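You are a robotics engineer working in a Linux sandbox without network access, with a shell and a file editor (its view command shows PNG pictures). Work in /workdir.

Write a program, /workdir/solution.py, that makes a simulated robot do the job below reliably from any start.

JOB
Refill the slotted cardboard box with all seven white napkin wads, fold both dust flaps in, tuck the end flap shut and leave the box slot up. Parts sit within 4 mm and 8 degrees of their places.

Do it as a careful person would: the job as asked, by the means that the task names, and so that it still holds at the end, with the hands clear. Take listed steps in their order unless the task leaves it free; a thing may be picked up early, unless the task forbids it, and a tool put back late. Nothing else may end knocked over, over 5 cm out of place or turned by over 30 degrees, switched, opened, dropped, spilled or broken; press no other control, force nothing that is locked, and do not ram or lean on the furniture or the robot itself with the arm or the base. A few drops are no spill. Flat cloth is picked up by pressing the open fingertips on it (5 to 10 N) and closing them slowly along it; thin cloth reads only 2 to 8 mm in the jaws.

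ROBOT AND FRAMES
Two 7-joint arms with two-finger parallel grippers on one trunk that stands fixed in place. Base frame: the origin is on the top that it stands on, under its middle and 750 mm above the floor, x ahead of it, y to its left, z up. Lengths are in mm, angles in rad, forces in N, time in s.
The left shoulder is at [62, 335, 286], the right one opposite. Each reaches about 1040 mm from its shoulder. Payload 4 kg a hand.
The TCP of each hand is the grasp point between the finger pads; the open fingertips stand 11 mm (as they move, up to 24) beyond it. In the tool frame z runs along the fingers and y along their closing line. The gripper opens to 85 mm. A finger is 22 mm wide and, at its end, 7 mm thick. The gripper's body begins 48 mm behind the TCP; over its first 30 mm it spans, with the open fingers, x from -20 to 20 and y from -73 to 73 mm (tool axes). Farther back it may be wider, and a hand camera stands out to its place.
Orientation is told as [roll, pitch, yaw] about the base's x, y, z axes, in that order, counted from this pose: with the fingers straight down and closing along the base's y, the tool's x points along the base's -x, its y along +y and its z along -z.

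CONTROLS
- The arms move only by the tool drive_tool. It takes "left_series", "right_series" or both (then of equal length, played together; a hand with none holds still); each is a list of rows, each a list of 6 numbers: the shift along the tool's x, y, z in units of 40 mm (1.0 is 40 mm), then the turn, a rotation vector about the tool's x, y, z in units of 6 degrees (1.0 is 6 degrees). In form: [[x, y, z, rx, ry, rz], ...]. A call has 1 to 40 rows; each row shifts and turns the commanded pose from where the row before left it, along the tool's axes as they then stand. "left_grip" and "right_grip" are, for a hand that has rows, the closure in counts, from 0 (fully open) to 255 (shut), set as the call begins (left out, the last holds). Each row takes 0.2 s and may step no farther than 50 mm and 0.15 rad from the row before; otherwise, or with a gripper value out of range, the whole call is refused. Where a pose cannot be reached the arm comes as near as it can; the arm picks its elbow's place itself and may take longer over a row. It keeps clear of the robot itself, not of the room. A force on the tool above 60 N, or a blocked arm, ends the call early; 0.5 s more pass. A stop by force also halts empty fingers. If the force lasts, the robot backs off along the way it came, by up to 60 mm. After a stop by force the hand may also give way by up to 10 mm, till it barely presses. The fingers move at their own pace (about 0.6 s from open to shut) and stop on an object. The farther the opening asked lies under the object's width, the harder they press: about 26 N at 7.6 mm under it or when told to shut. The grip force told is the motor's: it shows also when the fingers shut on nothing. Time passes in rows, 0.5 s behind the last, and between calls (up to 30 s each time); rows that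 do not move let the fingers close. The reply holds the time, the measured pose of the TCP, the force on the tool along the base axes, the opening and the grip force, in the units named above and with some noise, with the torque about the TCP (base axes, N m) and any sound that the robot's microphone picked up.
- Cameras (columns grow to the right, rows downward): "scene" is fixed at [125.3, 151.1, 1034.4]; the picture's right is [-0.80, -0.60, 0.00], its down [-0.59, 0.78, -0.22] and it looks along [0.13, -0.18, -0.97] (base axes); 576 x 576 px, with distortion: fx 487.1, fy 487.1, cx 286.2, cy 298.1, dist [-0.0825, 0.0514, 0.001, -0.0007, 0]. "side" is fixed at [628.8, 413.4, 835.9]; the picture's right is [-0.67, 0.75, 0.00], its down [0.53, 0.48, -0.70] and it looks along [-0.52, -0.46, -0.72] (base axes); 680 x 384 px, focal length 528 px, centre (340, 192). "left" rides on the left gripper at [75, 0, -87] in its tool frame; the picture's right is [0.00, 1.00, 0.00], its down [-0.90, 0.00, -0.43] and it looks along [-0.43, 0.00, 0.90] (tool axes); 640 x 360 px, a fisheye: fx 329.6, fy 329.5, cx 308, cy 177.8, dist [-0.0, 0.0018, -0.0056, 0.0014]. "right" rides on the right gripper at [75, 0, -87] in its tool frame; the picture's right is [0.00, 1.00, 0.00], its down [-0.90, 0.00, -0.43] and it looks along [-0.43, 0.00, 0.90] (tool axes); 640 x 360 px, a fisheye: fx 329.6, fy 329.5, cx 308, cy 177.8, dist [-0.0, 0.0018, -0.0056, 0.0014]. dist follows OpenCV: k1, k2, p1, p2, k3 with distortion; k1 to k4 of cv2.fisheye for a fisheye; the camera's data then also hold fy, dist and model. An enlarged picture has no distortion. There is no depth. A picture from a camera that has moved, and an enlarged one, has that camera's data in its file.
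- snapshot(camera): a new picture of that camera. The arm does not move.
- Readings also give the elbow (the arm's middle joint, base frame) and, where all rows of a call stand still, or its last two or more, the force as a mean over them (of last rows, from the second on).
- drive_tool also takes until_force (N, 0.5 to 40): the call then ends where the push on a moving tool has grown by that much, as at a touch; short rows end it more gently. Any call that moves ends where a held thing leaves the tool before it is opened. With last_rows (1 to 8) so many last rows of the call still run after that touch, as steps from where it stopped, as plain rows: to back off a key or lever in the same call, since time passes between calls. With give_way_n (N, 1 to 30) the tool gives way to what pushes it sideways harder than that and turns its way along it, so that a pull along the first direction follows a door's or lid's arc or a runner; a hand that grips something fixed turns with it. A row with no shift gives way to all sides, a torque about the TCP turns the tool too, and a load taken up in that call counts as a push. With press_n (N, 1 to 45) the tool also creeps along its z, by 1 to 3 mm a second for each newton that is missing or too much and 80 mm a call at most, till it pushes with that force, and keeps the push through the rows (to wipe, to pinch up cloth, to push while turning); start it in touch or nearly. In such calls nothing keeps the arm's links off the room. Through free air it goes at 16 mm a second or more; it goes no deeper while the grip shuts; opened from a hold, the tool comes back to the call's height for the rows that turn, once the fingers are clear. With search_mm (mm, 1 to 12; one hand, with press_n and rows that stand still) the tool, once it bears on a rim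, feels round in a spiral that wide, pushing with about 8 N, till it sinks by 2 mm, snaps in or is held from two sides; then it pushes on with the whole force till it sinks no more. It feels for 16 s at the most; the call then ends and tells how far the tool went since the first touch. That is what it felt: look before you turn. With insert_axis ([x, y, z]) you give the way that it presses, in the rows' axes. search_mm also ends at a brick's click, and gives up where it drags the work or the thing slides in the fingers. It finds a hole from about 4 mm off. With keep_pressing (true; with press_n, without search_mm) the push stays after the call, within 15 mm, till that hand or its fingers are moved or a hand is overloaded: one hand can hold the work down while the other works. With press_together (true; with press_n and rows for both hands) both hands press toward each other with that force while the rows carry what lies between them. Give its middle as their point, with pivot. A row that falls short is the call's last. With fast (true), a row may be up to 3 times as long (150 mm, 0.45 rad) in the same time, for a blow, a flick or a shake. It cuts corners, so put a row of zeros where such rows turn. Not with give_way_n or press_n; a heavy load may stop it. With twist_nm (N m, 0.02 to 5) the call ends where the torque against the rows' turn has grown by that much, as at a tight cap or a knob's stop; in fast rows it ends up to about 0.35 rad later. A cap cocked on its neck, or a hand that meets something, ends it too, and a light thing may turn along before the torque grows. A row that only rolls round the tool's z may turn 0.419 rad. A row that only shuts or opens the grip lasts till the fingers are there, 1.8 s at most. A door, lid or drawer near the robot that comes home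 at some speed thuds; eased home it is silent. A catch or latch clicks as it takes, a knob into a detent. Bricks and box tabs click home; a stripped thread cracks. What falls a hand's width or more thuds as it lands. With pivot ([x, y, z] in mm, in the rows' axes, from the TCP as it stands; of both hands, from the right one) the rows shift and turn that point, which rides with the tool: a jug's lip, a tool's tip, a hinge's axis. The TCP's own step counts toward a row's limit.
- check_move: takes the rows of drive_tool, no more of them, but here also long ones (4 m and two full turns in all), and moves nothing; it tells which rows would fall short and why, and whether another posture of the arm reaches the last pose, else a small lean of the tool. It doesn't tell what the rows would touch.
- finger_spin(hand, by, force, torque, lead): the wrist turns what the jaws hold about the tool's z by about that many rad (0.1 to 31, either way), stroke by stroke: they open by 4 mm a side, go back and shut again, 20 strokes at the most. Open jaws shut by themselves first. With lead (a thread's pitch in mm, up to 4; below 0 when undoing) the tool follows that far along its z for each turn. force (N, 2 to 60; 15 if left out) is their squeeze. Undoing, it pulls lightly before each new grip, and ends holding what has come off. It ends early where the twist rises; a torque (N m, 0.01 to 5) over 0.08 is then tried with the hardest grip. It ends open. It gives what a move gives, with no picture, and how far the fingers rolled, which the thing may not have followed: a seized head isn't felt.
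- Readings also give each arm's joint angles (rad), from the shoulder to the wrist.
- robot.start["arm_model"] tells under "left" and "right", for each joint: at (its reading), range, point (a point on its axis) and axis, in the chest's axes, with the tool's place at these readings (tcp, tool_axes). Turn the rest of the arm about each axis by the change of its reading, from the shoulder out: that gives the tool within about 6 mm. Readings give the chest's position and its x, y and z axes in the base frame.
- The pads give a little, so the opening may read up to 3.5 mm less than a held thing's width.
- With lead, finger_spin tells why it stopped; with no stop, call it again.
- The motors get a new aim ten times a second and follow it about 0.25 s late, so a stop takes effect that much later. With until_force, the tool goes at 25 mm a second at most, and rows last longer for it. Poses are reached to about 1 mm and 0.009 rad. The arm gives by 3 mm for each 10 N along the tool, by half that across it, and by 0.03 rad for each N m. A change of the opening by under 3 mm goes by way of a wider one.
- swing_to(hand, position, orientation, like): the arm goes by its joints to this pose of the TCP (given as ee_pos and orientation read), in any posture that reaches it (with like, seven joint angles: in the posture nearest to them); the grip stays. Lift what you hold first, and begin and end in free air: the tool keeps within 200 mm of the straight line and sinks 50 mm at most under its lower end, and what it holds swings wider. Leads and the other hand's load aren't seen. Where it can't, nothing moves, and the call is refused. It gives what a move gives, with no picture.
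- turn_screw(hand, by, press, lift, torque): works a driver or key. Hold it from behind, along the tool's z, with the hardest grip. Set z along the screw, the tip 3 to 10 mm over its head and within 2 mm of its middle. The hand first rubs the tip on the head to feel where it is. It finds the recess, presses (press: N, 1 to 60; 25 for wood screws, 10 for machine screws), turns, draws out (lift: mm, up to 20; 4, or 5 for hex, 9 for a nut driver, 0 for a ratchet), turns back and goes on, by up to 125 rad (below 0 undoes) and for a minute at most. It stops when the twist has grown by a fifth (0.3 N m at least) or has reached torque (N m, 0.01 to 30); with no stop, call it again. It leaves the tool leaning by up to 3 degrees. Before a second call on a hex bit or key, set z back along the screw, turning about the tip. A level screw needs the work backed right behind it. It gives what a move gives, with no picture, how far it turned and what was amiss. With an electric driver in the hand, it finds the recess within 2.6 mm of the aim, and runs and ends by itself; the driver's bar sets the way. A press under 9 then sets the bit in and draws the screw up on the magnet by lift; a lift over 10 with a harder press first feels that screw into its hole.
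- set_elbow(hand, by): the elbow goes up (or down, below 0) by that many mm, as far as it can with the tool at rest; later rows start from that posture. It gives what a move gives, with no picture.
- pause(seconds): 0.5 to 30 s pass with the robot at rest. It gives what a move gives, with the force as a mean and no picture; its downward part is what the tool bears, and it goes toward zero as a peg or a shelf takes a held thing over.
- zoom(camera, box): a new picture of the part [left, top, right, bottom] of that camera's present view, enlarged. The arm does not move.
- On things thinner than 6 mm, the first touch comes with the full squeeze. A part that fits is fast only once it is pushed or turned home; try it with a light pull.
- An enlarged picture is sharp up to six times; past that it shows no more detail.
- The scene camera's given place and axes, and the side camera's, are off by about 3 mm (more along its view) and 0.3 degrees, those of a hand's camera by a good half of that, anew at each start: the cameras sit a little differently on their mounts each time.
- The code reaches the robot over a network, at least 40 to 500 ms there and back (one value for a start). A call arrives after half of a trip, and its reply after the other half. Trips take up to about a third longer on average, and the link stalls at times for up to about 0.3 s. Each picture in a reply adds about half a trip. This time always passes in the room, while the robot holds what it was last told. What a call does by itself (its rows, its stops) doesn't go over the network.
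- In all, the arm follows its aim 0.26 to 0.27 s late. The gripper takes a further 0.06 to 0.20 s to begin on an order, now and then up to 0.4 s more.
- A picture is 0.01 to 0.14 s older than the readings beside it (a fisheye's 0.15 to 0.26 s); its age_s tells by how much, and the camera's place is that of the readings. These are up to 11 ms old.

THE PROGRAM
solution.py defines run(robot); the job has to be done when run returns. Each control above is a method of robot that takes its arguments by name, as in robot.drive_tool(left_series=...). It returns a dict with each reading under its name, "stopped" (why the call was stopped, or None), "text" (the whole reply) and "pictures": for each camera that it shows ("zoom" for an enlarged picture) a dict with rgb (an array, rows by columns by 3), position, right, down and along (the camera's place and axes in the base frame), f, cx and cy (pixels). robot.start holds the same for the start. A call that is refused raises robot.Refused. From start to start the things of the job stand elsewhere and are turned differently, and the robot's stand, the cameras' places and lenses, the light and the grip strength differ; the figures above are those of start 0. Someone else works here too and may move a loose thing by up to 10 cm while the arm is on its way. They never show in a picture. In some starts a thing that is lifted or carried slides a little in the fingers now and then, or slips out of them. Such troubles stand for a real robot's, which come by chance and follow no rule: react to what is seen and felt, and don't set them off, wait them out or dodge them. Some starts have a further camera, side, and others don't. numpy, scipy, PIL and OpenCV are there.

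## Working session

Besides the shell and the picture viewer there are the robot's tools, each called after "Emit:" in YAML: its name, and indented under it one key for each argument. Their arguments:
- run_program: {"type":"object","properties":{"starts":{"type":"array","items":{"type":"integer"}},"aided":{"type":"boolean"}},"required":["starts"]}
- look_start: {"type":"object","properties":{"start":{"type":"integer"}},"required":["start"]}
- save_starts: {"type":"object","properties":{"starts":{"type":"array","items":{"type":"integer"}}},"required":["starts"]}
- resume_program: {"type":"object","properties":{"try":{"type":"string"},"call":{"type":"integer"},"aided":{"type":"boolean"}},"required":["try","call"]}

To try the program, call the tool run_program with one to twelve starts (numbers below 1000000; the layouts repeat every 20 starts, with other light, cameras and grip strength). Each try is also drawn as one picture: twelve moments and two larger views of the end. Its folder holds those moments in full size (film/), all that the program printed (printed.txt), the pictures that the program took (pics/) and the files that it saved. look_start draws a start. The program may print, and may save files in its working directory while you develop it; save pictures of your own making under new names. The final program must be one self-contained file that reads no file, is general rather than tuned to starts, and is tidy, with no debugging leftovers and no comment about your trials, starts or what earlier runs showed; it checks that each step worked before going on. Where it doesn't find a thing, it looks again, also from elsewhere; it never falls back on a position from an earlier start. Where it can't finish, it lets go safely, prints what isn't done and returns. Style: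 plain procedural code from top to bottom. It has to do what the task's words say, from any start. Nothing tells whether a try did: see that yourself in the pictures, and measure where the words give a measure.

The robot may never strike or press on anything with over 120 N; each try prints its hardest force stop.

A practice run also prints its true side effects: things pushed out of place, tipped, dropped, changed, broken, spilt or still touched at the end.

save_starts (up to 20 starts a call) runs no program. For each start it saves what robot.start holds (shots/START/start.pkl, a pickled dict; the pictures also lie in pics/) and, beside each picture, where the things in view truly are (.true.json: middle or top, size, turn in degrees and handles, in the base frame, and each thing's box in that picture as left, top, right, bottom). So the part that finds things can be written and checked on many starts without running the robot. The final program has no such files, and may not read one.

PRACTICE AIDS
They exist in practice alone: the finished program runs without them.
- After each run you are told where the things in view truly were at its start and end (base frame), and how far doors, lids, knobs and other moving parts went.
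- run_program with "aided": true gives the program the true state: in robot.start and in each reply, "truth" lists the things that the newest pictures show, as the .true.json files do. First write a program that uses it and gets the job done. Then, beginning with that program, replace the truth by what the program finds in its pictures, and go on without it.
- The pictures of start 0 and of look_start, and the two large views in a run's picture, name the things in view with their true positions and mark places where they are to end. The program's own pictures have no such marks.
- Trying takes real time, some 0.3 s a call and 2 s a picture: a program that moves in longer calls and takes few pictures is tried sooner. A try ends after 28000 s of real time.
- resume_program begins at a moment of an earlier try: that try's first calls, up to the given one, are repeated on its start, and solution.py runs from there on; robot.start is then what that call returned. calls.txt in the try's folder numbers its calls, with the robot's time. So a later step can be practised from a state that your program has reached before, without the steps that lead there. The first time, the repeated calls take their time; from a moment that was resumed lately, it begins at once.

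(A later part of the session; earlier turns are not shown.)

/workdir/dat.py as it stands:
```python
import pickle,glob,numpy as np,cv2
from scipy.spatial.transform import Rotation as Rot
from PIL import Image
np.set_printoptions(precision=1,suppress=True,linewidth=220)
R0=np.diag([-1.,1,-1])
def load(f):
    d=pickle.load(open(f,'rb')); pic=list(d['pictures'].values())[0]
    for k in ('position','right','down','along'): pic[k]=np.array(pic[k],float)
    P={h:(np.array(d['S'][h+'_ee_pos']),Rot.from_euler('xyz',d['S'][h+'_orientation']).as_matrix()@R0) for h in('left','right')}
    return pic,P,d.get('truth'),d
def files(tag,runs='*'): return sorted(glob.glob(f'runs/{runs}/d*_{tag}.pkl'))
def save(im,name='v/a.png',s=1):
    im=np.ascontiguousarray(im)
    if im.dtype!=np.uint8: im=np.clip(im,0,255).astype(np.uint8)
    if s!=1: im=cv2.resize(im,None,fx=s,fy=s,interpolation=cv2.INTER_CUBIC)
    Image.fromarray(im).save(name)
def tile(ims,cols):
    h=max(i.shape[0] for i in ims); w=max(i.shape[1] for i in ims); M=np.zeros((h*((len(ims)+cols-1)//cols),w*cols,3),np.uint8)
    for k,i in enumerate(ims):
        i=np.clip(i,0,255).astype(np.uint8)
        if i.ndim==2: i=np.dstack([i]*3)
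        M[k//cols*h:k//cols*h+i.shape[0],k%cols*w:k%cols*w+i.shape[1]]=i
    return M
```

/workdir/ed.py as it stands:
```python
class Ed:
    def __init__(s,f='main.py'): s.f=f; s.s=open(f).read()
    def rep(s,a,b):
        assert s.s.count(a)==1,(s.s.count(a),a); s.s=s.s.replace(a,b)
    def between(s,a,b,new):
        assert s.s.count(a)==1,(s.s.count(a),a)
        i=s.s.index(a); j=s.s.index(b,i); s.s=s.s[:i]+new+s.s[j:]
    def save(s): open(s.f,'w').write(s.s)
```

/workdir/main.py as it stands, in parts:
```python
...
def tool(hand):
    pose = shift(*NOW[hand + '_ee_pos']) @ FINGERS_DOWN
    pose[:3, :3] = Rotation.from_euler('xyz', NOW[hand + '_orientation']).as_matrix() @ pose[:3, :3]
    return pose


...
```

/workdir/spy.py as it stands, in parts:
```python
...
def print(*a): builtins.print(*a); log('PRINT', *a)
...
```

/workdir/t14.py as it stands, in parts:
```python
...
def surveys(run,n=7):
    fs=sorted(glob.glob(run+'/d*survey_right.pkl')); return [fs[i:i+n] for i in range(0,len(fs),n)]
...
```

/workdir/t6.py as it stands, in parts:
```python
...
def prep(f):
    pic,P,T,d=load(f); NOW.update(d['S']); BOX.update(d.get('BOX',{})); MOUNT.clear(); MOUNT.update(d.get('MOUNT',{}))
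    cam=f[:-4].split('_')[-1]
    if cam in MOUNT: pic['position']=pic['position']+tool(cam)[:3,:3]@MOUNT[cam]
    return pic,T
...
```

```bash
cd /workdir && sed -n 800,1090p main.py; cat spy.py x4.py
```

```text
    ways += [(side * rack[:3, 0], 185 - side * aside) for side in (1, -1) if side * aside > -30]
    ways += [(-X, 90)] if to_edge < 70 and abs(aside) > 160 else []
    return [(way, distance) for way, distance in ways if distance > 4]


def pushing(wad, way, distance, aside):
    """The right hand's poses that push a wad so far that way, by one of its sides, in a curve that squares it."""
    inward, half = max(((sign * wad[:3, k], half) for sign in (1, -1) for k, half in ((0, 74), (1, 53))),
                       key=lambda side: side[0] @ way + 0.3 * (side[1] < 60))
    path = [frame((*wad[:2, 3], 0), Z, inward)]
    x, _, z = apply(inverse(path[0]), wad[:3, 3] - half * inward)
    behind = frame((x - 11, aside, fingertips(60) + (z - 2 if z > 14 else 2.5)), -Z, X if inward[1] < 0.7 else -X)
    while (path[-1] - path[0])[:3, 3] @ way < distance - 2:
        askew = np.degrees(np.cross(path[-1][:3, 0], way)[2])
        path.append(path[-1] @ shift(4, 0, 0) @ turn(Z, np.clip(askew, -2, 2)))
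    return [pose @ behind for pose in [path[0] @ shift(-8, 0, 0)] + path]


def push_wad(robot, fallen):
    """Push on, with the open fingertips, a wad that cannot be pinched where it lies."""
    pushes = [(wad, pushing(wad, *way, aside)) for wad in fallen for way in ways_to_push(wad) for aside in (0, 22, -22)]
    for wad, poses in pushes:
        start, points = poses[0], obstacles(wad, fallen)
        if untried(start) and all(clearance(start @ shift(0, y, 0), points[points[:, 2] > 0]) > 0 for y in (-14, 14)):
            TABLE['tried in vain'].append(start)
            if move(robot, 'right', [shift(0, 0, 200) @ start, shift(0, 0, 25) @ start], gap=60, step=25):
                move(robot, 'right', poses, step=6, until_force=4)
            hand = shift(*(poses[-2] - poses[-1])[:3, 3]) @ tool('right')
            move(robot, 'right', [hand, frame((*hand[:2, 3], 270), hand[:3, 2], hand[:3, 0])], step=25)
            return


def in_the_way(wad):
    """Whether a standing wad sticks out of the rack on the side where the hand comes from."""
    return 'rack' in TABLE and apply(inverse(TABLE['rack']), wad[:3, 3])[0] > 40


def take_wad(robot, wads):
    """Take the next wad and give the hand's pose on it.

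    Wads that have fallen on the rack come first, then those that stand, then those on the table.
    """
    for attempt in range(12):
        if attempt % 6 == 0:
            TABLE['tried in vain'] = []
        take_posture(robot, READY_JOINTS)
        wads[:], fallen = (wads, []) if wads else survey(robot, attempt)
        every = fallen + wads
        wads[:] = sorted((wad for wad in wads if untried(wad @ WAD_GRIP)), key=in_the_way, reverse=True)
        first = [wad for wad in fallen if wad[2, 3] > 30] if wads else every
        if (first or any(map(in_the_way, wads))) and 'in hand' in BOX:
            carry_box(robot, [shift(20, 120, 80) @ BOX_HELD])
        plan = plan_pinch(robot, first, every)
        if plan:
            wad, hand, grip, joints = plan
            wads.clear()
            take_posture(robot, joints)
            if pinch(robot, wad, hand, 42):
                take_posture(robot, READY_JOINTS)
                return grip
        elif wads:
            wad = find_wad(robot, wads)
            if wad is not None and pinch(robot, wad, wad @ WAD_GRIP, 24):
                return WAD_GRIP
            wads.clear()
        elif 'rack' in TABLE:
            push_wad(robot, fallen)
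    raise Trouble('no further wad could be taken')


# ---------------------------------------------------------------- filling

def clear_right_hand(robot):
    """Take the right hand away from the box or the rack, to where it is ready for either."""
    hand = tool('right')
    if hand[1, 3] > -50 and NOW['right_joint angles'][5] < 0:
        back = max(0, 185 - apply(inverse(BOX_HELD), hand[:3, 3])[0]) * BOX_HELD[:3, 0]
        move(robot, 'right', [shift(*back) @ hand, frame(MIDWAY, hand[:3, 2], hand[:3, 0]), READY], step=20)
    else:
        move(robot, 'right', [shift(0, 0, max(0, 250 - hand[2, 3])) @ hand], step=20)
    take_posture(robot, READY_JOINTS)


def put_wad_back(robot, grip=WAD_GRIP):
    """If the right hand still has a wad, stand that in the rack, in the wide space between two slots."""
    if holds_wad() and 'slot' in TABLE:
        outermost = apply(inverse(TABLE['rack']), TABLE['slot'][:3, 3])[1] < -2.5 * RACK_PITCH
        seat = TABLE['slot'] @ shift(0, 0, RACK_PITCH * (-0.5 if outermost else 0.5)) @ grip
        if move(robot, 'right', [shift(0, 0, 180) @ seat, shift(0, 0, 120) @ seat], step=25):
            move(robot, 'right', [seat], step=5, until_force=3)
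            set_fingers(robot, 'right', 18)
            hand = tool('right') @ shift(0, 0, -52)
            must_move(robot, 'right', [hand, shift(0, 0, 130) @ hand], step=20)


def entering(distance):
    """A wad's pose in the box's frame with its leading edge this far before the mouth."""
    return shift(0, 0, 70) @ turn(Y, -10) @ shift(74 + distance, 0, 0)


def check_grip(robot, box, grip):
    """Hold the wad over the box's top, where the left camera sees it; give the hand's pose on the wad.

    A wad that is not seen there has swung round in the fingers, so the hand turns till it shows.
    """
    swings = [grip @ turn(Y, angle) for angle in (25, 50)]
    for _ in range(8):
        must_move(robot, 'right', [box @ WAD_SHOWN @ grip], rest=2)
        guess = tool('right') @ inverse(grip)
        wad = measure_held_wad(look(robot, 'left'), guess)
        if wad is not None:
            grip = inverse(wad) @ tool('right')
            if near(wad, guess, 8, 3):
                return grip
        elif swings:
            grip = swings.pop(0)
        else:
            break
    raise Trouble('the wad in the hand was not seen')


def put_wad_in(robot, grip):
    """Bring the wad's leading half into the mouth and let it slide down."""
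    box = hold_box_up(robot)
    between = box @ entering(120) @ grip
    between[:3, 3] = MIDWAY
    must_move(robot, 'right', [between, box @ shift(150, 0, 15) @ WAD_SHOWN @ grip], rest=0)
    for _ in range(3):
        must_move(robot, 'right', [box @ shift(90, 0, 5) @ WAD_SHOWN @ grip], rest=0)
        grip = check_grip(robot, box, grip)
        must_move(robot, 'right', [box @ shift(100, 0, 0) @ WAD_SHOWN @ grip, box @ entering(20) @ grip], step=30)
        if move(robot, 'right', [box @ entering(-62) @ grip], step=5, until_force=4) or not holds_wad():
            set_fingers(robot, 'right', 20)
            must_move(robot, 'right', [box @ entering(18) @ grip, box @ entering(98) @ grip, shift(0, 60, 0) @ between, READY])
            return
        must_move(robot, 'right', [box @ entering(45) @ grip], step=10)
        box = held_box(robot)
        if box is None:
            break
    BOX['shaken'] = True
    raise Trouble('a wad caught on the mouth')


def wad_arrived(robot, before, released):
    """Whether one more wad lies in the box than before; tips the box further if it has not slid home."""
    for _ in range(3):
        box = hold_box_up(robot)
        count = count_wads(look(robot, 'left'), box)
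        if count is None and before < 2:
            return released     # the lowest wads may lie where the slot does not show their print
        if count is not None and count < before + 2.5:
            return count > before + (0.25 if released else 0.75)
        carry_box(robot, [box @ BOX_GRIP @ turn(X, 15) @ inverse(BOX_GRIP), box])
    raise Trouble('a wad did not slide home')


def spread_dust_flaps(robot):
    """Bend the dust flaps outward with the shut fingers; after a jolt they may narrow the mouth."""
    take_posture(robot, READY_JOINTS)
    box = hold_box_up(robot)
    must_move(robot, 'right', [tips(box, 110, 0, 130), tips(box, 30, 0, 75)], gap=0, step=30)
    for side in (1, -1):
        sweep = [tips(box, x, y * side, 58) for x, y in ((-2, 0), (0, 30), (17, 42), (25, 69))]
        move(robot, 'right', sweep, step=5, until_force=6)
        must_move(robot, 'right', [tips(box, 40, 0, 85)], step=10)
    clear_right_hand(robot)
    BOX['shaken'] = False


def fill_box(robot):
    hold_box_up(robot)
    wads, inside = [], 0
    for _ in range(WAD_COUNT + 4):
        if BOX['shaken']:
            spread_dust_flaps(robot)
        grip, released = take_wad(robot, wads), True
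        try:
            put_wad_in(robot, grip)
        except Trouble:
            released = False
            clear_right_hand(robot)
            put_wad_back(robot, grip)
            wads.clear()
        inside += wad_arrived(robot, inside, released)
        if inside == WAD_COUNT:
            return
    raise Trouble(f'only {inside} wads went in')


# ---------------------------------------------------------------- shutting

def fingertips(gap):
    """How far the fingertips stand beyond the tool's centre point at this opening."""
    return np.sqrt(57.5 ** 2 - (gap / 2 - 6) ** 2) - 33.4


def tips(box, x, y, z, gap=0):
    """The right hand's pose, pointing straight down, with its fingertips at this place of the held box."""
    return box @ shift(x, y, z) @ turn(Y, -40) @ frame((fingertips(gap), 0, 0), -X, Z)


def look_at_mouth(robot, box):
    must_move(robot, 'right', [tips(box, 110, 0, 130)], step=20, rest=2)
    return look(robot, 'right')


def fold_dust_flaps(robot):
    """Sweep each dust flap in with the shut fingers, then press both flat with the open ones."""
    take_posture(robot, READY_JOINTS)
    for _ in range(3):
        box = hold_box_up(robot)
        must_move(robot, 'right', [tips(box, 110, 0, 130)], gap=0)
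        for side in (1, -1):
            must_move(robot, 'right', [tips(box, 60, 95 * side, 110), tips(box, 22, 95 * side, 55)], step=15)
            must_move(robot, 'right', [tips(box, x, y * side, 55) for x, y in ((22, 62), (16, 45), (7, 38))], step=4)
            must_move(robot, 'right', [tips(box, 25, 30 * side, 70), tips(box, 60, 0, 110)], step=10)
        must_move(robot, 'right', [tips(box, 45, 0, 95, 80)], gap=80, rest=3)
        must_move(robot, 'right', [tips(box, 15, 0, 58, 80)], step=6, rest=0)
        must_move(robot, 'right', [tips(box, 8, 0, 58, 80)], step=2, rest=4)
        must_move(robot, 'right', [tips(box, 15, 0, 66, 80)], step=2, rest=0)
        must_move(robot, 'right', [tips(box, 45, 0, 120, 80)], step=10, rest=0)
        # A dust flap that is not folded in props the end flap wide open.
        if end_flap_angle(look_at_mouth(robot, box), box) < 54:
            return
    raise Trouble('the dust flaps did not stay folded')


def push_tab_in(robot, box):
    """Swing the end flap up with one fingertip on its tab, which bends the tab in under the top; push it home."""
    def finger(point, back=0):
        return box @ shift(*point) @ turn(Y, -22) @ frame((fingertips(20) + back, 0, -10), -X, Y)

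    way = [apply(shift(0, 0, 2) @ turn(Y, flap) @ shift(0, 0, FLAP_LENGTH - deep) @ turn(Y, tab), (-out, 0, 0))
           for flap, tab, out, deep in TUCKING]
    raised = way[-1] + 9 * Z
    must_move(robot, 'right', [finger(way[0], 40)], gap=20, rest=2)
    must_move(robot, 'right', [finger(way[0], 6)], step=6, rest=2)
    must_move(robot, 'right', [finger(point) for point in way], step=2, rest=2)
    must_move(robot, 'right', [finger(raised)], step=2)
    must_move(robot, 'right', [finger(raised - 9 * X)], step=2, rest=3)
    must_move(robot, 'right', [finger(raised, 30), finger(raised, 80)], step=10, rest=0)


def pull_end_flap_open(robot, box):
    """Drag a tab that has run up on the box's top off it, and bend the end flap back."""
    must_move(robot, 'right', [tips(box, 15, 0, 110)], gap=0)
    must_move(robot, 'right', [tips(box, -2, 0, 90), tips(box, 20, 0, 88)], step=3)


def tuck_end_flap(robot):
    for _ in range(3):
        box = hold_box_up(robot)
        push_tab_in(robot, box)
        if seam_width(look_at_mouth(robot, box), box) < 10:
            BOX['shut'] = True
            return
        pull_end_flap_open(robot, box)
    raise Trouble('the end flap did not tuck in')


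# ---------------------------------------------------------------- the job

def let_go(robot):
    for step in (clear_right_hand, put_wad_back, release_box):
        try:
            step(robot)
        except (Trouble, robot.Refused) as trouble:
            print(f'While letting go: {trouble}.')


def run(robot):
    NOW.update(robot.start)
    to_do = ['filling the box', 'folding the dust flaps', 'tucking the end flap', 'leaving the box slot up']
    try:
        fill_box(robot)
        del to_do[0]
        fold_dust_flaps(robot)
        del to_do[0]
        tuck_end_flap(robot)
        del to_do[0]
        clear_right_hand(robot)
        put_box_back(robot)
        print('The box is filled, shut and lies slot up.')
    except (Trouble, robot.Refused) as trouble:
        print(f'Stopped: {trouble}. Not done: {", ".join(to_do)}.')
        let_go(robot)

# ======================= development harness =======================
import pickle, sys, builtins, traceback
np.set_printoptions(precision=1, suppress=True, linewidth=250)
def log(*a):
    with open('log.txt', 'a') as f: builtins.print('%3.0f' % NOW.get('time_s', 0), *a, file=f)
def print(*a): builtins.print(*a); log('PRINT', *a)
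TR = {}; CNT = [0]
def _who():
    names = [f.name for f in traceback.extract_stack() if f.name in globals() and not f.name.startswith('_') and f.name not in ('move', 'must_move', 'look', 'run', 'swing', 'carry_box')]
    return names[-1] if names else 'run'
class _Spy:
    def __init__(s, r): s.r = r; s.start = r.start; s.Refused = r.Refused; TR['T'] = r.start.get('truth')
    def __getattr__(s, name):
        def call(**kw):
            CNT[0] += 1
            try: r = getattr(s.r, name)(**kw)
            except s.r.Refused as e:
                CNT[0] -= 1; log('REFUSED', name, str(e)[:150]); raise
            if r.get('truth'): TR['T'] = r['truth']
            if name in ('snapshot', 'zoom'):
                d = {k: v for k, v in r.items() if k != 'text'}; d['S'] = {k: v for k, v in NOW.items() if k.startswith(('left_', 'right_', 'time'))}
                d['BOX'] = dict(BOX) if _who() == 'held_box' else {k: v for k, v in BOX.items() if k != 'marks'}; d['MOUNT'] = dict(MOUNT)
                pickle.dump(d, open('d%03d_%s_%s.pkl' % (CNT[0], _who(), kw['camera']), 'wb'))
            else:
                h = kw.get('hand') or ('left' if 'left_series' in kw else 'right')
                x = ' | '.join(l[:110] for l in r['text'].split('\n') if not l.startswith(('left_', 'right_', 'chest', 'time_s', 'truth', 'stopped')) and 'joints allow' not in l and not l.startswith(('hardest', 'stops so far')))
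                F = np.array(r[h + '_ft_force'])
                if x and not (x == 'heard: thud' and _who() in ('fold_dust_flaps', 'push_tab_in')) or r['stopped'] or np.linalg.norm(F) > 7 or TR.get('all'):
                    log('#%d' % CNT[0], _who(), h[0], np.array(r[h + '_ee_pos']).round(), 'F', F, 'gap', r[h + '_finger_gap'], np.array(r[h + '_joint angles']) if TR.get('all') or x and 'heard' not in x else '', (r['stopped'] or '')[:110], x)
            return r
        return call
def _things(word): return [t for t in TR.get('T') or [] if word in t['name']]
def _flaps(): return ' '.join('%s %.0f' % (t['name'][:2], t['now']) for t in sorted(TR.get('T') or [], key=lambda t: t['name']) if 'now' in t)
def _boxerr(b):
    t, h = _things('slotted'), _things('end flap')
    return '' if not t else 'c %s hinge %s' % (apply(inverse(b), t[0]['centre']) - [-89, 0, 41], apply(inverse(b), h[0]['pivot']) - [0, 0, 2] if h else '')
def _waderr(w):
    ts = _things('wad')
    if not ts: return ''
    t = min(ts, key=lambda t: np.linalg.norm(t['centre'] - w[:3, 3]))
    return 'err %s yaw %.1f' % (apply(inverse(w), t['centre']), (t['yaw'] - np.degrees(np.arctan2(w[1, 0], w[0, 0])) + 90) % 180 - 90)
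def _wv(w):
    ts = _things('wad')
    return apply(inverse(w), min(ts, key=lambda t: np.linalg.norm(t['centre'] - w[:3, 3]))['centre']) if ts else np.zeros(3)
def _wrap(name, tell):
    if name not in globals(): return
    f = globals()[name]
    def g(*a, **k):
        r = f(*a, **k); s = tell(r, *a)
        if s is not None: log('#%d' % CNT[0], name, s)
        return r
    globals()[name] = g
def _fo(r, *a): TR['c'] = r[1] * 10
_wrap('fit_outline', _fo)
_wrap('measure_box', lambda r, *a: None if r is not None and min(TR['c'][:2]) > 2 and np.sort(TR['c'][:4])[1:].mean() > 3.5 and near(r, a[1], 15, 5) else '%s %s' % ('None' if r is None else _boxerr(r), TR['c']))
_wrap('measure_wad', lambda r, *a: None if r is not None and near(r, a[1], 25, 5) and min(TR['c'][:5]) > 1.5 and np.abs(_wv(r)).max() < 4 else '%s %s' % ('None' if r is None else '%s %s' % (r[:2, 3].round(), _waderr(r)), TR['c']))
def _tb(r, pic, box, marks):
    if r is None: return 'None'
    D = inverse(box) @ r; rot = Rotation.from_matrix(D[:3, :3]).as_rotvec(degrees=True)
    if np.linalg.norm(D[:3, 3]) > 1.5:
        TR['first'] = 1
        return 'moved %s %s %s gap %s %s %s' % (D[:3, 3], rot, _boxerr(r), opening('left'), NOW['left_grasp_force'], _flaps())
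_wrap('track_box', _tb)
_wrap('measure_held_wad', lambda r, *a: None if r is not None and near(r, a[1], 8, 3) and np.abs(_wv(r)).max() < 5 else '%s %s' % ('None' if r is None else 'off %s %.1f %s' % ((inverse(a[1]) @ r)[:2, 3], np.degrees((inverse(a[1]) @ r)[1, 0]), _waderr(r)), ''.join('%d' % np.clip(2 * x, 0, 9) for x in TR['c'])))
_wrap('calibrate_camera', lambda r, *a: str(MOUNT['left']))
_wrap('grip_box', lambda r, *a: _boxerr(r))
_wrap('count_wads', lambda r, *a: TR.setdefault('n', []).append('-' if r is None else '%.1f' % r))
_wrap('put_wad_back', lambda r, *a: 'gap %s' % opening('right'))
_wrap('seam_width', lambda r, *a: '%s %s' % (r, _flaps()))
_wrap('end_flap_angle', lambda r, *a: '%s %s' % (r, _flaps()))
_lg = let_go
def let_go(robot):
    log('FAILED', [f.name for f in traceback.extract_tb(sys.exc_info()[2]) if f.name != 'g'][1:])
    for c in ('left', 'right', 'scene'): robot.snapshot(camera=c)
    _lg(robot)
_run = run
def run(robot):
    try: (globals().get('experiment') or _run)(_Spy(robot))
    except Exception:
        log('FAILED', [f.name for f in traceback.extract_tb(sys.exc_info()[2])][1:], repr(sys.exc_info()[1])); r = _Spy(robot); r.pause(seconds=2)
        for c in ('left', 'right', 'scene'): r.snapshot(camera=c)
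    log('END', _flaps(), *TR.get('n', []))
_pwi = put_wad_in; _n = [0]; DROPS = {}
def put_wad_in(robot, grip):
    k = _n[0]; _n[0] += 1
    if not np.allclose(grip, WAD_GRIP): log('GRIP', k, grip[:2, 3], '%.0f' % np.degrees(np.arctan2(-grip[0, 2], -grip[1, 2])))
    if k in DROPS:
        f = DROPS[k]; box = hold_box_up(robot)
        between = box @ entering(120) @ grip; between[:3, 3] = 290, -120, 380
        way = [shift(0, 0, -60) @ tool('right'), tool('right'), between, box @ shift(150, 0, 15) @ WAD_SHOWN @ grip]
        i = int(f); D = inverse(way[i]) @ way[i + 1]; r = Rotation.from_matrix(D[:3, :3]).as_rotvec(degrees=True)
        must_move(robot, 'right', way[1:i + 1] + [way[i] @ shift(*(f - i) * D[:3, 3]) @ turn(r, f - i)], step=20)
        set_fingers(robot, 'right', 20)
        log('DROPPED', k, '%.2f' % f)
        raise Trouble('dropped')
    _pwi(robot, grip)
def _loose(): return [(*np.round(t['centre']).astype(int).tolist(), round(t['yaw']), round(t['tilt'])) for t in _things('wad') if (abs(t['centre'][2] - 61) > 3 or abs(t['tilt'] - 90) > 6) and (t['centre'][1] < 190 or t['centre'][2] < 50)]
_wrap('survey', lambda r, *a: 'standing %d fallen %s true %s' % (len(r[0]), [w[:3, 3].round().tolist() for w in r[1]], _loose()))
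_wrap('pinch', lambda r, robot, w, g, gap: None if r and gap < 30 else '%s at %s dir %s gap %s' % (r, g[:3, 3].round(), g[:3, 2], opening('right')))
_wrap('push_wad', lambda r, *a: 'done at %s' % tool('right')[:3, 3].round())
def experiment(robot):
    rng = np.random.default_rng(int(abs(robot.start['right_ee_pos'][0] * 10 + robot.start['left_ft_force'][0] * 1000)) + SEED)
    for k in rng.choice(9, ND, replace=False): DROPS[k] = rng.uniform(0.5, 2.7)
    _run(robot)
SEED = 2; ND = 3
```

```bash
cd /workdir && python3 - <<'E'
from ed import Ed
e=Ed()
e.rep("    return box if min(contrast[:4]) > 0.12 else None","    return box if min(contrast[:2]) > 0.12 and max(contrast[2:4]) > 0.15 else None")
e.save()
E
cp main.py main_v6.py; for s in 52 53 54; do echo == $s; cut -c1-200 runs/043_start$s/log.txt | grep -v -e calibrate -e grip_box | awk '{k=$3 $4 $5 $6 $7 $8; if (c[k]++<2) print}' | head -50; done; cat t14.py t6.py
```

```text
== 52
 63 #37 survey standing 7 fallen [] true []
163 #82 set_fingers r [ 298. -134.  358.] F [-0.2 -0.1  0. ] gap 20.4   heard: thud
165 DROPPED 2 1.85
171 #85 put_wad_back gap 20.4
189 #102 survey standing 4 fallen [[380.0, -47.0, 5.0]] true [(380, -48, 4, 60, 180)]
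255 #129 set_fingers r [248.  21. 383.] F [ 0.5  0.6 -0.6] gap 20.3   heard: thud
257 DROPPED 4 2.67
273 #133 put_wad_back gap 20.3
292 #150 survey standing 2 fallen [[380.0, -48.0, 5.0]] true [(380, -48, 4, 60, 180), (288, 90, 69, 85, 115)]
408 #204 survey standing 0 fallen [[287.0, 89.0, 69.0], [380.0, -48.0, 6.0]] true [(380, -48, 4, 60, 180), (288, 89, 68, 85, 118)]
450 #215 pinch False at [247. 118. 121.] dir [ 0.8 -0.  -0.6] gap 41.6
492 #235 survey standing 0 fallen [[379.0, -48.0, 6.0], [290.0, 127.0, 6.0]] true [(380, -48, 4, 60, 180), (291, 127, 4, 85, 180)]
518 #240 push_wad done at [477. -55. 269.]
547 #257 survey standing 0 fallen [[543.0, -33.0, 6.0]] true [(542, -33, 4, 109, 180), (291, 127, 4, 85, 180)]
579 #265 pinch True at [600. -78.   8.] dir [-0.3  0.9 -0.3] gap 8.4
592 GRIP 7 [62. 40.] 90
597 #273 set_fingers r [ 322. -227.  284.] F [ 0.  -0.3  0.2] gap 20.6   heard: thud
599 DROPPED 7 0.70
601 #275 put_wad_back gap 20.6
619 #292 survey standing 1 fallen [[291.0, 127.0, 6.0]] true [(291, 127, 4, 85, 180)]
650 #306 measure_held_wad off [-3.6 -2.8] -4.2 err [ 0.1 -0.1  0.6] yaw 0.3 777654063030202
689 #329 survey standing 0 fallen [[291.0, 127.0, 6.0]] true [(291, 127, 4, 85, 180)]
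695 #330 push_wad done at [ 310. -132.  323.]
715 #345 survey standing 0 fallen [[291.0, 127.0, 6.0]] true [(291, 127, 4, 85, 180)]
720 #346 push_wad done at [ 338. -103.  282.]
740 #361 survey standing 0 fallen [] true [(291, 127, 4, 85, 180)]
740 #361 push_wad done at [ 290. -171.  281.]
766 #377 push_wad done at [ 309. -131.  321.]
791 #393 push_wad done at [ 338. -101.  279.]
811 #408 survey standing 1 fallen [] true [(291, 127, 4, 85, 180)]
817 #410 measure_wad None [ 0.2  0.2 -0.2  0.8  4.8  0.2]
842 #426 push_wad done at [ 311. -131.  319.]
861 #441 survey standing 0 fallen [[290.0, 128.0, 5.0]] true [(291, 127, 4, 85, 180)]
866 #442 push_wad done at [339. -97. 283.]
886 #457 survey standing 1 fallen [] true [(291, 127, 4, 85, 180)]
892 #459 measure_wad None [ 0.2  0.3 -0.2  1.1  4.7  0. ]
916 #475 push_wad done at [ 312. -128.  319.]
941 #491 push_wad done at [341. -98. 280.]
998 #516 pinch False at [ 442. -438.  103.] dir [ 0.   0.3 -1. ] gap 42.5
998 PRINT Stopped: no further wad could be taken. Not done: filling the box, folding the dust flaps, tucking the end flap, leaving the box slot up.
998 FAILED ['fill_box', 'take_wad']
1019 #524 put_wad_back gap 42.5
1025 #527 release_box l [234.  98. 101.] F [ 0.6 -0.7 -0.7] gap 48.0  stopped in row 8 (left hand): the force on the tool changed by as much as was asked; the commanded pose now li 
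1032 END bo 71 fr 101 re 101 tu 45 1.0 1.9 2.0 3.0 3.0 4.0 5.0 5.1 6.0
== 53
 84 #51 survey standing 7 fallen [] true []
176 #96 set_fingers r [ 296. -116.  338.] F [-1.   0.4 -0.8] gap 20.5   heard: thud
178 DROPPED 2 1.72
184 #99 put_wad_back gap 20.5
200 #116 survey standing 4 fallen [[298.0, 24.0, 4.0]] true [(298, 25, 4, 106, 180)]
220 #125 set_fingers r [ 289. -121.  377.] F [ 0.1  0.1 -0.2] gap 20.6   heard: thud
222 DROPPED 3 1.98
228 #128 put_wad_back gap 20.6
244 #145 survey standing 3 fallen [[288.0, -88.0, 45.0], [298.0, 24.0, 4.0]] true [(298, 25, 4, 106, 180), (288, -87, 46, -91, 27)]
276 #153 set_fingers r [ 329. -140.   79.] F [1.3 2.7 9.3] gap 28.0   
280 #154 pinch True at [ 327. -141.   75.] dir [-0.8 -0.  -0.6] gap 8.3
299 GRIP 4 [60. 42.] 18
344 #186 survey standing 3 fallen [[314.0, 17.0, 4.0]] true [(314, 18, 4, 111, 180)]
403 DROPPED 6 1.07
406 #215 put_wad_back gap 20.2
422 #232 survey standing 1 fallen [[253.0, -158.0, 60.0], [314.0, 17.0, 4.0]] true [(314, 18, 4, 111, 180), (252, -157, 60, 89, 180)]
458 #241 set_fingers r [213. -96.  67.] F [-0.3 -0.5  8.4] gap 30.7   
463 #242 pinch True at [214. -97.  62.] dir [ 0.4 -0.7 -0.6] gap 8.5
484 GRIP 7 [62. 40.] 60
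532 #276 survey standing 1 fallen [[314.0, 20.0, 3.0]] true [(314, 20, 4, 110, 180)]
557 #287 measure_held_wad off [-6.4  3.6] -4.0 err [-1.3 -1.1 -0.1] yaw 0.6 888760071640303
592 #310 survey standing 0 fallen [[314.0, 20.0, 4.0]] true [(314, 20, 4, 110, 180)]
617 #315 push_wad done at [416.  22. 270.]
638 #331 survey standing 0 fallen [[484.0, 16.0, 4.0]] true [(484, 16, 4, 86, 180)]
670 #339 pinch True at [525. -60.   7.] dir [-0.4  0.9 -0.3] gap 8.1
683 #343 take_posture r [ 328. -234.  304.] F [-0.6  0.3 -1. ] gap 0.2  stopped (right hand): the held thing left the tool; the commanded pose is now the measured one heard: thud
686 GRIP 9 [72.4 46. ] 60
698 #350 measure_held_wad None 300010040200000
698 #351 check_grip r [280. 146. 270.] F [0.6 0.3 0.1] gap 0.2 [ 3.1 -0.7  1.6  2.1 -1.8 -0.5  0.4]  right hand out of reach, approached as far as the arm can: row 3 (row 3: joint 1 at its end (1 is a
718 #355 put_wad_back gap 0.2
734 #372 survey standing 0 fallen [[328.0, -290.0, 9.0]] true [(328, -289, 9, -109, 177)]
740 #373 push_wad done at [ 309. -130.  321.]
757 #388 survey standing 0 fallen [[328.0, -290.0, 8.0]] true [(328, -289, 9, -109, 177)]
762 #389 push_wad done at [ 344. -101.  278.]
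784 #405 push_wad done at [ 291. -168.  280.]
806 #421 push_wad done at [ 311. -130.  321.]
828 #437 push_wad done at [ 339. -100.  278.]
850 #453 push_wad done at [ 291. -170.  281.]
872 #469 push_wad done at [ 310. -129.  320.]
894 #485 push_wad done at [ 338. -100.  280.]
916 #501 push_wad done at [ 290. -171.  281.]
937 #517 push_wad done at [ 309. -130.  320.]
960 #533 push_wad done at [341. -99. 279.]
982 #549 push_wad done at [ 291. -170.  282.]
982 PRINT Stopped: no further wad could be taken. Not done: filling the box, folding the dust flaps, tucking the end flap, leaving the box slot up.
982 FAILED ['fill_box', 'take_wad']
985 #554 put_wad_back gap 0.2
999 END bo 70 fr 102 re 102 tu 45 1.1 2.1 2.1 2.1 3.1 4.1 4.1 5.1 6.1 6.1
== 54
 58 #38 survey standing 8 fallen [] true []
 65 #40 measure_wad None [ 0.2  0.1 -0.1  0.   5.3  0.2]
187 DROPPED 3 0.82
190 #109 put_wad_back gap 19.9
204 #126 survey standing 4 fallen [] true []
225 DROPPED 4 1.41
230 #138 put_wad_back gap 19.9
246 #155 survey standing 3 fallen [[221.0, -114.0, 9.0]] true [(223, -114, 8, 126, 3)]
266 #164 set_fingers r [264. -26. 382.] F [-0.6  0.1  0.4] gap 20.2   heard: thud
268 DROPPED 5 2.43
282 #168 put_wad_back gap 20.2
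297 #185 survey standing 2 fallen [[221.0, -114.0, 9.0], [300.0, 98.0, 3.0]] true [(222, -114, 8, 126, 3), (302, 98, 4, 94, 180)]
402 #239 survey standing 0 fallen [[221.0, -114.0, 9.0], [300.0, 98.0, 3.0]] true [(222, -113, 8, 126, 3), (302, 98, 4, 94, 180)]
409 #241 push_wad r [ 163. -158.   96.] F [ 0.1 -0.5 -1.1] gap 59.8 [ 0.   0.7 -1.5  2.5 -2.1 -0.9  1.4]  right hand out of reach, approached as far as the arm can: row 24 (row 24: joint 4 at its end 
419 #242 push_wad done at [ 160. -156.  269.]
438 #258 survey standing 0 fallen [[221.0, -114.0, 9.0], [301.0, 98.0, 4.0]] true [(222, -113, 8, 126, 3), (302, 98, 4, 94, 180)]
444 #260 push_wad r [ 151. -135.   68.] F [-0.3  0.2 -0.1] gap 61.0 [ 0.2  1.  -1.5  2.5 -1.9 -1.   1.1]  right hand out of reach, approached as far as the arm can: row 26 (row 26: joint 4 at its end 
454 #261 push_wad done at [ 146. -138.  272.]
479 #278 push_wad done at [ 288. -170.  282.]
523 #298 push_wad done at [465.  98. 271.]
569 #321 set_fingers r [573.  40.  17.] F [1.2 0.9 9.3] gap 28.4   
575 #323 pinch r [572.  39.  98.] F [-0.8 -0.1  0. ] gap 8.3  stopped in row 27 (right hand): the force on the tool changed by as much as was asked; the commanded pose now  
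583 #325 pinch r [593.   1. 260.] F [-0.2  0.3  0.3] gap 41.8   heard: thud, thud
586 #325 pinch False at [572.  37.   8.] dir [-0.4  0.7 -0.6] gap 41.8
617 #343 push_wad done at [ 288. -169.  280.]
638 #360 push_wad r [ 163. -156.   95.] F [ 0.2 -0.3  1.2] gap 60.6 [ 0.1  0.7 -1.5  2.5 -2.1 -0.9  1.4]  right hand out of reach, approached as far as the arm can: row 24 (row 24: joint 4 at its end 
648 #361 push_wad done at [ 157. -156.  271.]
672 #379 push_wad r [ 152. -137.   71.] F [ 0.3 -0.4 -1. ] gap 60.5 [ 0.2  1.  -1.5  2.5 -1.9 -1.   1.1]  right hand out of reach, approached as far as the arm can: row 26 (row 26: joint 4 at its end 
682 #380 push_wad done at [ 147. -139.  269.]
706 #397 push_wad done at [ 290. -170.  281.]
728 #413 push_wad done at [ 311. -129.  321.]
750 #429 push_wad done at [ 341. -100.  278.]
771 #445 push_wad done at [ 288. -172.  280.]
771 PRINT Stopped: no further wad could be taken. Not done: filling the box, folding the dust flaps, tucking the end flap, leaving the box slot up.
771 FAILED ['fill_box', 'take_wad']
774 #450 put_wad_back gap 0.2
780 #453 release_box l [234.  99.  91.] F [-0.1 -0.2 -1.6] gap 47.8  stopped in row 11 (left hand): the force on the tool changed by as much as was asked; the commanded pose now l 
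787 END bo 69 fr 103 re 103 tu 45 1.0 2.0 3.0 3.0 3.0 3.1 4.1 5.2
from t6 import *
import sys,itertools
def surveys(run,n=7):
    fs=sorted(glob.glob(run+'/d*survey_right.pkl')); return [fs[i:i+n] for i in range(0,len(fs),n)]
if __name__=='__main__':
  for s,k in ((0,1),(3,1),(3,7)):
    ps=[prep(f) for f in surveys('runs/033_start%d'%s)[k]]; P=[p for p,_ in ps]
    seen = [(picture, spot_flowers(picture)) for picture in P]
    sights = np.array([(picture['position'], spot) for picture, spots in seen for spot in spots])
    for picture,spots in seen:
        for g in flower_corners(picture,spots):
            w,c=fit_flowers(g,sights); print(s,k,len(spots),w[:3,3],'lean %.0f'%np.degrees(np.arccos(abs(w[2,1]))),c)
    save(tile([p['rgb'] for p in P],3),'v/s%d_%d.png'%(s,k),0.7)
from dat import load,files,save,tile,glob,np
import main,time
from main import *
def prep(f):
    pic,P,T,d=load(f); NOW.update(d['S']); BOX.update(d.get('BOX',{})); MOUNT.clear(); MOUNT.update(d.get('MOUNT',{}))
    cam=f[:-4].split('_')[-1]
    if cam in MOUNT: pic['position']=pic['position']+tool(cam)[:3,:3]@MOUNT[cam]
    return pic,T
def waderr(w,T):
    t=min([t for t in T if 'wad' in t['name']],key=lambda t:np.linalg.norm(t['centre']-w[:3,3])); return apply(inverse(w),t['centre'])
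if __name__=='__main__':
  for s in (0,3):
    for f in sorted(glob.glob('runs/016_start%d/d*_experiment_left.pkl'%s))[:6]:
        pic,T=prep(f); box=tool('left')@BOX['in hand']; t=time.time()
        kin=tool('right')@inverse(WAD_GRIP)
        image = cv2.GaussianBlur(pic['rgb'][..., 0].astype('f4'), (0, 0), 0.6) / 120
        for g in (box@SHOWN,):
            w,c=fit_outline(pic,image,WAD_FACE,g,Z,44,20); D=inverse(kin)@w
            print(f[-28:-20],'shown',(inverse(box@SHOWN)@kin)[:2,3],'vs kin',D[:3,3],'%.1f'%np.degrees(D[1,0]),'truth',waderr(w,T),c*10,'%.2f'%(time.time()-t))
```

```bash
cd /workdir && ls runs | grep 043; for s in 55 57; do echo == $s; cut -c1-220 runs/043_start$s/log.txt | grep -v -e calibrate -e grip_box -e put_wad_back -e "push_wad done" | awk '{k=$3 $4 $5 $6 $7 $8; if (c[k]++<1) print}' | head -36; done; python3 - <<'E'
from t14 import *
np.set_printoptions(precision=1,suppress=True,linewidth=200)
for s in (52,53,54):
    f=surveys('runs/043_start%d'%s)[-2][0]; pic,T=prep(f)
    print(s,[(t['name'],np.round(t['centre']),t.get('yaw')) for t in T if 'rack' in t['name'] or 'holder' in t['name'] or 'stand' in t['name']], tool('left')[:3,3])
print([ (t['name'],np.round(t['centre']),t.get('size')) for t in T if 'wad' not in t['name']])
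E
```

```text
043_start43
043_start51
043_start52
043_start53
043_start54
043_start55
043_start56
043_start57
== 55
 23 #19 hold_box_up l [332. 283. 111.] F [-0.7  0.3  0. ] gap 0.0  stopped in row 18 (left hand): the held thing left the tool; the commanded pose is now the measured one 
119 #62 survey standing 7 fallen [] true []
144 #73 measure_held_wad None 000000040502000
146 #75 measure_held_wad off [-7.2 -9. ] 6.2 err [-0.9 -0.8 -0.1] yaw 0.3 787776605040303
168 #86 measure_wad None [ 0.1  0.4 -0.1  4.5  5.9  0.2]
170 #88 measure_wad [ 341. -242.] err [-0.4 -0.  -0.9] yaw 0.2 [ 6.1 10.7  3.8  3.9  6.6  3.8]
186 #97 set_fingers r [278. -76. 381.] F [-0.1 -0.9  1.5] gap 20.2   heard: thud
188 DROPPED 1 2.21
210 #117 survey standing 5 fallen [[276.0, -20.0, 3.0]] true [(275, -20, 4, 110, 180)]
228 DROPPED 2 0.69
270 #156 measure_held_wad off [  5.6 -17.9] 10.2 err [-0.5 -0.5  0.5] yaw -0.1 005667605040400
310 #176 measure_held_wad off [ 1.1 -2.7] 4.2 err [-0.6 -0.1  0.1] yaw -0.3 467676504040303
342 #193 put_wad_in r [ 250. -150.  277.] F [-0.5  0.4  0.6] gap 0.0  stopped in row 6 (right hand): the held thing left the tool; the commanded pose is now the measured one 
363 #212 survey standing 3 fallen [[277.0, -20.0, 3.0]] true [(275, -20, 4, 110, 180)]
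389 #224 set_fingers r [ 265. -117.  321.] F [-0.9 -0.1 -0.3] gap 19.9   heard: thud
391 DROPPED 6 1.60
413 #244 survey standing 2 fallen [[252.0, -135.0, 69.0], [275.0, -18.0, 3.0]] true [(274, -18, 4, 110, 180), (251, -135, 70, 176, 48)]
440 REFUSED swing_to it found no way there; nothing moved
440 #250 follow r [167. -74. 253.] F [-0.4  0.4 -0.1] gap 0.0 [ 1.7  0.7 -0.3  1.9  0.7  1.8 -0.6]  right hand out of reach, approached as far as the arm can: row 28 (row 28: the arm would meet the robot's body
446 #251 pinch r [163. -74. 219.] F [-0.9  0.6  0.1] gap 41.9 [ 1.6  0.8 -0.4  1.9  0.7  1.8 -0.7]  right hand out of reach, approached as far as the arm can: row 3 (row 3: the arm would meet the robot's body; 
449 #253 pinch r [131. -53. 233.] F [-0.3 -0.4 -0.1] gap 41.9 [ 1.6  0.8 -0.5  1.8  0.7  1.9 -0.7]  right hand out of reach, approached as far as the arm can: row 3 (row 3: the arm would meet the robot's body; 
475 #260 pinch False at [193. -97.  91.] dir [ 0.8 -0.5 -0.3] gap 41.9
524 #284 set_fingers r [197. -95.  91.] F [1.2 0.2 7.5] gap 10.7   
529 #285 pinch True at [196. -95.  88.] dir [ 0.5 -0.9 -0.2] gap 8.3
564 #297 measure_held_wad off [-11.1   6.9] -4.0 err [ 0.4 -0.5  0.2] yaw 0.2 787640070630202
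600 #320 survey standing 2 fallen [[275.0, -16.0, 3.0]] true [(274, -16, 4, 109, 180)]
702 #372 survey standing 0 fallen [[275.0, -16.0, 3.0]] true [(274, -16, 4, 109, 180)]
752 #393 survey standing 0 fallen [[484.0, -10.0, 2.0]] true [(482, -10, 4, 90, 180)]
781 #401 set_fingers r [530. -81.   7.] F [ 0.2 -0.1  7.6] gap 15.5   
787 #402 pinch True at [530. -82.   4.] dir [-0.5  0.8 -0.3] gap 8.3
800 GRIP 10 [72.4 46. ] 60
811 #412 measure_held_wad off [ -5.  -11.5] 2.5 err [ 0.1 -0.3  0.1] yaw 0.3 778776504040403
874 #437 end_flap_angle 47.0 bo 45 fr 17 re 17 tu 45
898 #446 seam_width 7.5 bo -0 fr 2 re 2 tu 3
923 PRINT The box is filled, shut and lies slot up.
923 END bo -0 fr 2 re 2 tu 3 1.1 1.0 1.0 2.1 3.1 3.1 3.0 4.0 5.1 6.0 7.0
== 57
 66 #39 survey standing 7 fallen [] true []
123 #66 set_fingers r [ 337. -156.  306.] F [-0.5 -0.2 -0.4] gap 20.4   heard: thud
125 DROPPED 1 1.49
147 #85 survey standing 6 fallen [] true [(266, 8, 74, -157, 90)]
156 #88 measure_wad None [5.6 8.  0.1 0.1 8.1 2.5]
332 DROPPED 6 0.77
353 #192 survey standing 2 fallen [] true [(266, 8, 74, -157, 90)]
362 #195 measure_wad None [5.4 7.5 0.1 0.3 8.1 3.2]
383 #206 set_fingers r [ 252. -120.  324.] F [-0.1 -0.3 -0.2] gap 20.4   heard: thud
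384 DROPPED 7 1.62
409 #226 survey standing 1 fallen [[215.0, -106.0, 37.0]] true [(266, 8, 74, -157, 90), (215, -105, 33, 177, 34)]
436 REFUSED swing_to it found no way there; nothing moved
436 #232 follow r [161. -85. 264.] F [0.4 0.3 0.4] gap 0.2 [ 1.6  0.5 -0.4  1.9  0.6  1.7  2.5]  right hand out of reach, approached as far as the arm can: row 24 (row 24: the arm would meet the robot's body
442 #233 pinch r [161. -84. 263.] F [-0.3 -0.4 -0.4] gap 42.6 [ 1.6  0.5 -0.4  1.9  0.6  1.7  2.5]  right hand out of reach, approached as far as the arm can: row 1 (row 1: the arm would meet the robot's body; 
445 #235 pinch r [132. -67. 281.] F [-0.5 -0.5  0.4] gap 42.6 [ 1.7  0.5 -0.4  1.8  0.6  1.8  2.5]  right hand out of reach, approached as far as the arm can: row 4 (row 4: the arm would meet the robot's body; 
470 #241 pinch False at [ 154. -102.   39.] dir [ 0.8 -0.4 -0.5] gap 42.6
512 #262 follow r [164. -86. 269.] F [0.8 0.2 1. ] gap 0.0 [ 1.6  0.5 -0.3  1.9  0.6  1.7 -0.6]  right hand out of reach, approached as far as the arm can: row 24 (row 24: the arm would meet the robot's body
518 #263 pinch r [164. -86. 269.] F [-0.2  0.3 -0.2] gap 42.9 [ 1.6  0.5 -0.3  1.9  0.6  1.7 -0.6]  right hand out of reach, approached as far as the arm can: row 1 (row 1: the arm would meet the robot's body; 
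521 #265 pinch r [135. -68. 286.] F [-0.2  0.2 -0.4] gap 42.5 [ 1.7  0.5 -0.3  1.8  0.6  1.8 -0.6]  right hand out of reach, approached as far as the arm can: row 4 (row 4: the arm would meet the robot's body; 
546 #271 pinch False at [ 154. -101.   39.] dir [ 0.8 -0.4 -0.5] gap 42.5
597 #295 pinch True at [ 275. -140.   61.] dir [-0.7  0.  -0.7] gap 8.3
612 GRIP 8 [62. 40.] 60
624 #306 measure_held_wad off [-8.5 -6.7] -1.0 err [-0.9  0.5 -0. ] yaw 0.5 999877365050404
668 #331 survey standing 1 fallen [] true [(266, 8, 74, -157, 90)]
677 #334 measure_wad None [6.2 6.4 0.1 0.8 7.2 0.4]
704 #352 measure_wad None [ 0.1  0.1 -0.1 -0.   5.1  0.7]
758 #377 pinch False at [303. -65. 103.] dir [-0.2  0.3 -1. ] gap 41.4
822 #403 set_fingers r [287. -62. 103.] F [-0.1 -0.1 -0.3] gap 0.1  stopped in row 3 (right hand): the held thing left the tool; the commanded pose is now the measured one 
828 #405 pinch False at [288. -60. 103.] dir [-0.5  0.4 -0.8] gap 42.3
862 #423 survey standing 0 fallen [[218.0, 32.0, 7.0]] true [(219, 34, 4, -7, 0)]
914 #444 survey standing 0 fallen [[483.0, 37.0, 4.0]] true [(481, 37, 4, 0, 0)]
940 #451 set_fingers r [544.  -4.  13.] F [1.9 0.  7.4] gap 27.4   
946 #452 pinch True at [543.  -4.   7.] dir [-0.3  0.8 -0.6] gap 8.4
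960 GRIP 9 [60. 42.] 18
973 #462 measure_held_wad off [-6.8  2.3] -7.2 err [-1.5  0.3  0.1] yaw 0.6 898761072540303
1034 #486 end_flap_angle 45.0 bo 45 fr 17 re 17 tu 45
52 [('wooden peg rack', array([ 320., -270.,   28.]), 109.0)] [351.2 413.  167.2]
53 [('wooden peg rack', array([ 256., -149.,   28.]), 91.0)] [350.7 411.  165.8]
54 [('wooden peg rack', array([ 313., -261.,   28.]), 102.0)] [349.9 410.8 165.3]
[('slotted cardboard box', array([303., 348., 184.]), [178.0, 128.0, 82.0]), ('rear dust flap', array([209., 332., 265.]), None), ('front dust flap', array([313., 254., 265.]), None), ('box end flap', array([242., 268., 265.]), None), ('tuck tab', array([237., 262., 308.]), None), ('wooden peg rack', array([ 313., -261.,   28.]), [162.0, 290.0, 56.0]), ('marker pen', array([ 83., 603.,   9.]), [18.0, 18.0, 124.0]), ('marker cap', array([ 34., 619.,   8.]), [18.0, 21.0, 42.0])]
```

```bash
cd /workdir && ls shots | head -30 | tr '\n' ' '; ls shots/0 shots/0/pics 2>/dev/null; cat dat.py | head -30; nproc; python3 - <<'E'
import pickle
s=pickle.load(open('/workdir/shots/0/start.pkl','rb'))
print(s['arm_model']['right'])
E
```

```text
0 1 10 11 12 13 14 15 16 17 18 19 2 3 4 5 6 7 8 9 shots/0:
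pics
start.pkl

shots/0/pics:
000_left.json
000_left.png
000_left.true.json
000_right.json
000_right.png
000_right.true.json
000_scene.json
000_scene.png
000_scene.true.json
000_side.json
000_side.png
000_side.true.json
import pickle,glob,numpy as np,cv2
from scipy.spatial.transform import Rotation as Rot
from PIL import Image
np.set_printoptions(precision=1,suppress=True,linewidth=220)
R0=np.diag([-1.,1,-1])
def load(f):
    d=pickle.load(open(f,'rb')); pic=list(d['pictures'].values())[0]
    for k in ('position','right','down','along'): pic[k]=np.array(pic[k],float)
    P={h:(np.array(d['S'][h+'_ee_pos']),Rot.from_euler('xyz',d['S'][h+'_orientation']).as_matrix()@R0) for h in('left','right')}
    return pic,P,d.get('truth'),d
def files(tag,runs='*'): return sorted(glob.glob(f'runs/{runs}/d*_{tag}.pkl'))
def save(im,name='v/a.png',s=1):
    im=np.ascontiguousarray(im)
    if im.dtype!=np.uint8: im=np.clip(im,0,255).astype(np.uint8)
    if s!=1: im=cv2.resize(im,None,fx=s,fy=s,interpolation=cv2.INTER_CUBIC)
    Image.fromarray(im).save(name)
def tile(ims,cols):
    h=max(i.shape[0] for i in ims); w=max(i.shape[1] for i in ims); M=np.zeros((h*((len(ims)+cols-1)//cols),w*cols,3),np.uint8)
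    for k,i in enumerate(ims):
        i=np.clip(i,0,255).astype(np.uint8)
        if i.ndim==2: i=np.dstack([i]*3)
        M[k//cols*h:k//cols*h+i.shape[0],k%cols*w:k%cols*w+i.shape[1]]=i
    return M
2
{'at': [-0.69132, 0.57439, -1.31703, 1.59017, 0.56147, 1.41686, 2.46615], 'range': [[-3.05433, 3.05433], [-2.19911, 2.19911], [-3.05433, 3.05433], [0.03491, 2.53073], [-3.05433, 3.05433], [-2.04204, 2.04204], [-3.05433, 3.05433]], 'point': [[60.0, -330.0, -128.3], [56.6, -334.1, 0.0], [140.6, -411.9, 176.6], [225.7, -480.3, 356.6], [383.5, -347.0, 328.1], [465.1, -281.4, 312.0], [465.1, -281.2, 144.5]], 'axis': [[0.0, 0.0, 1.0], [0.6376, 0.7704, 0.0], [-0.4186, 0.3465, -0.8395], [-0.4659, 0.7115, 0.526], [-0.7713, -0.6179, 0.1527], [-0.6253, 0.7804, -0.0002], [-0.0006, -0.0003, 1.0]], 'slides': [False, False, False, False, False, False, False], 'tcp': [465.1, -281.1, 2.5], 'tool_axes': [[-1.0, 0.0, -0.0006], [0.0, 1.0, 0.0003], [0.0006, 0.0003, -1.0]]}
```

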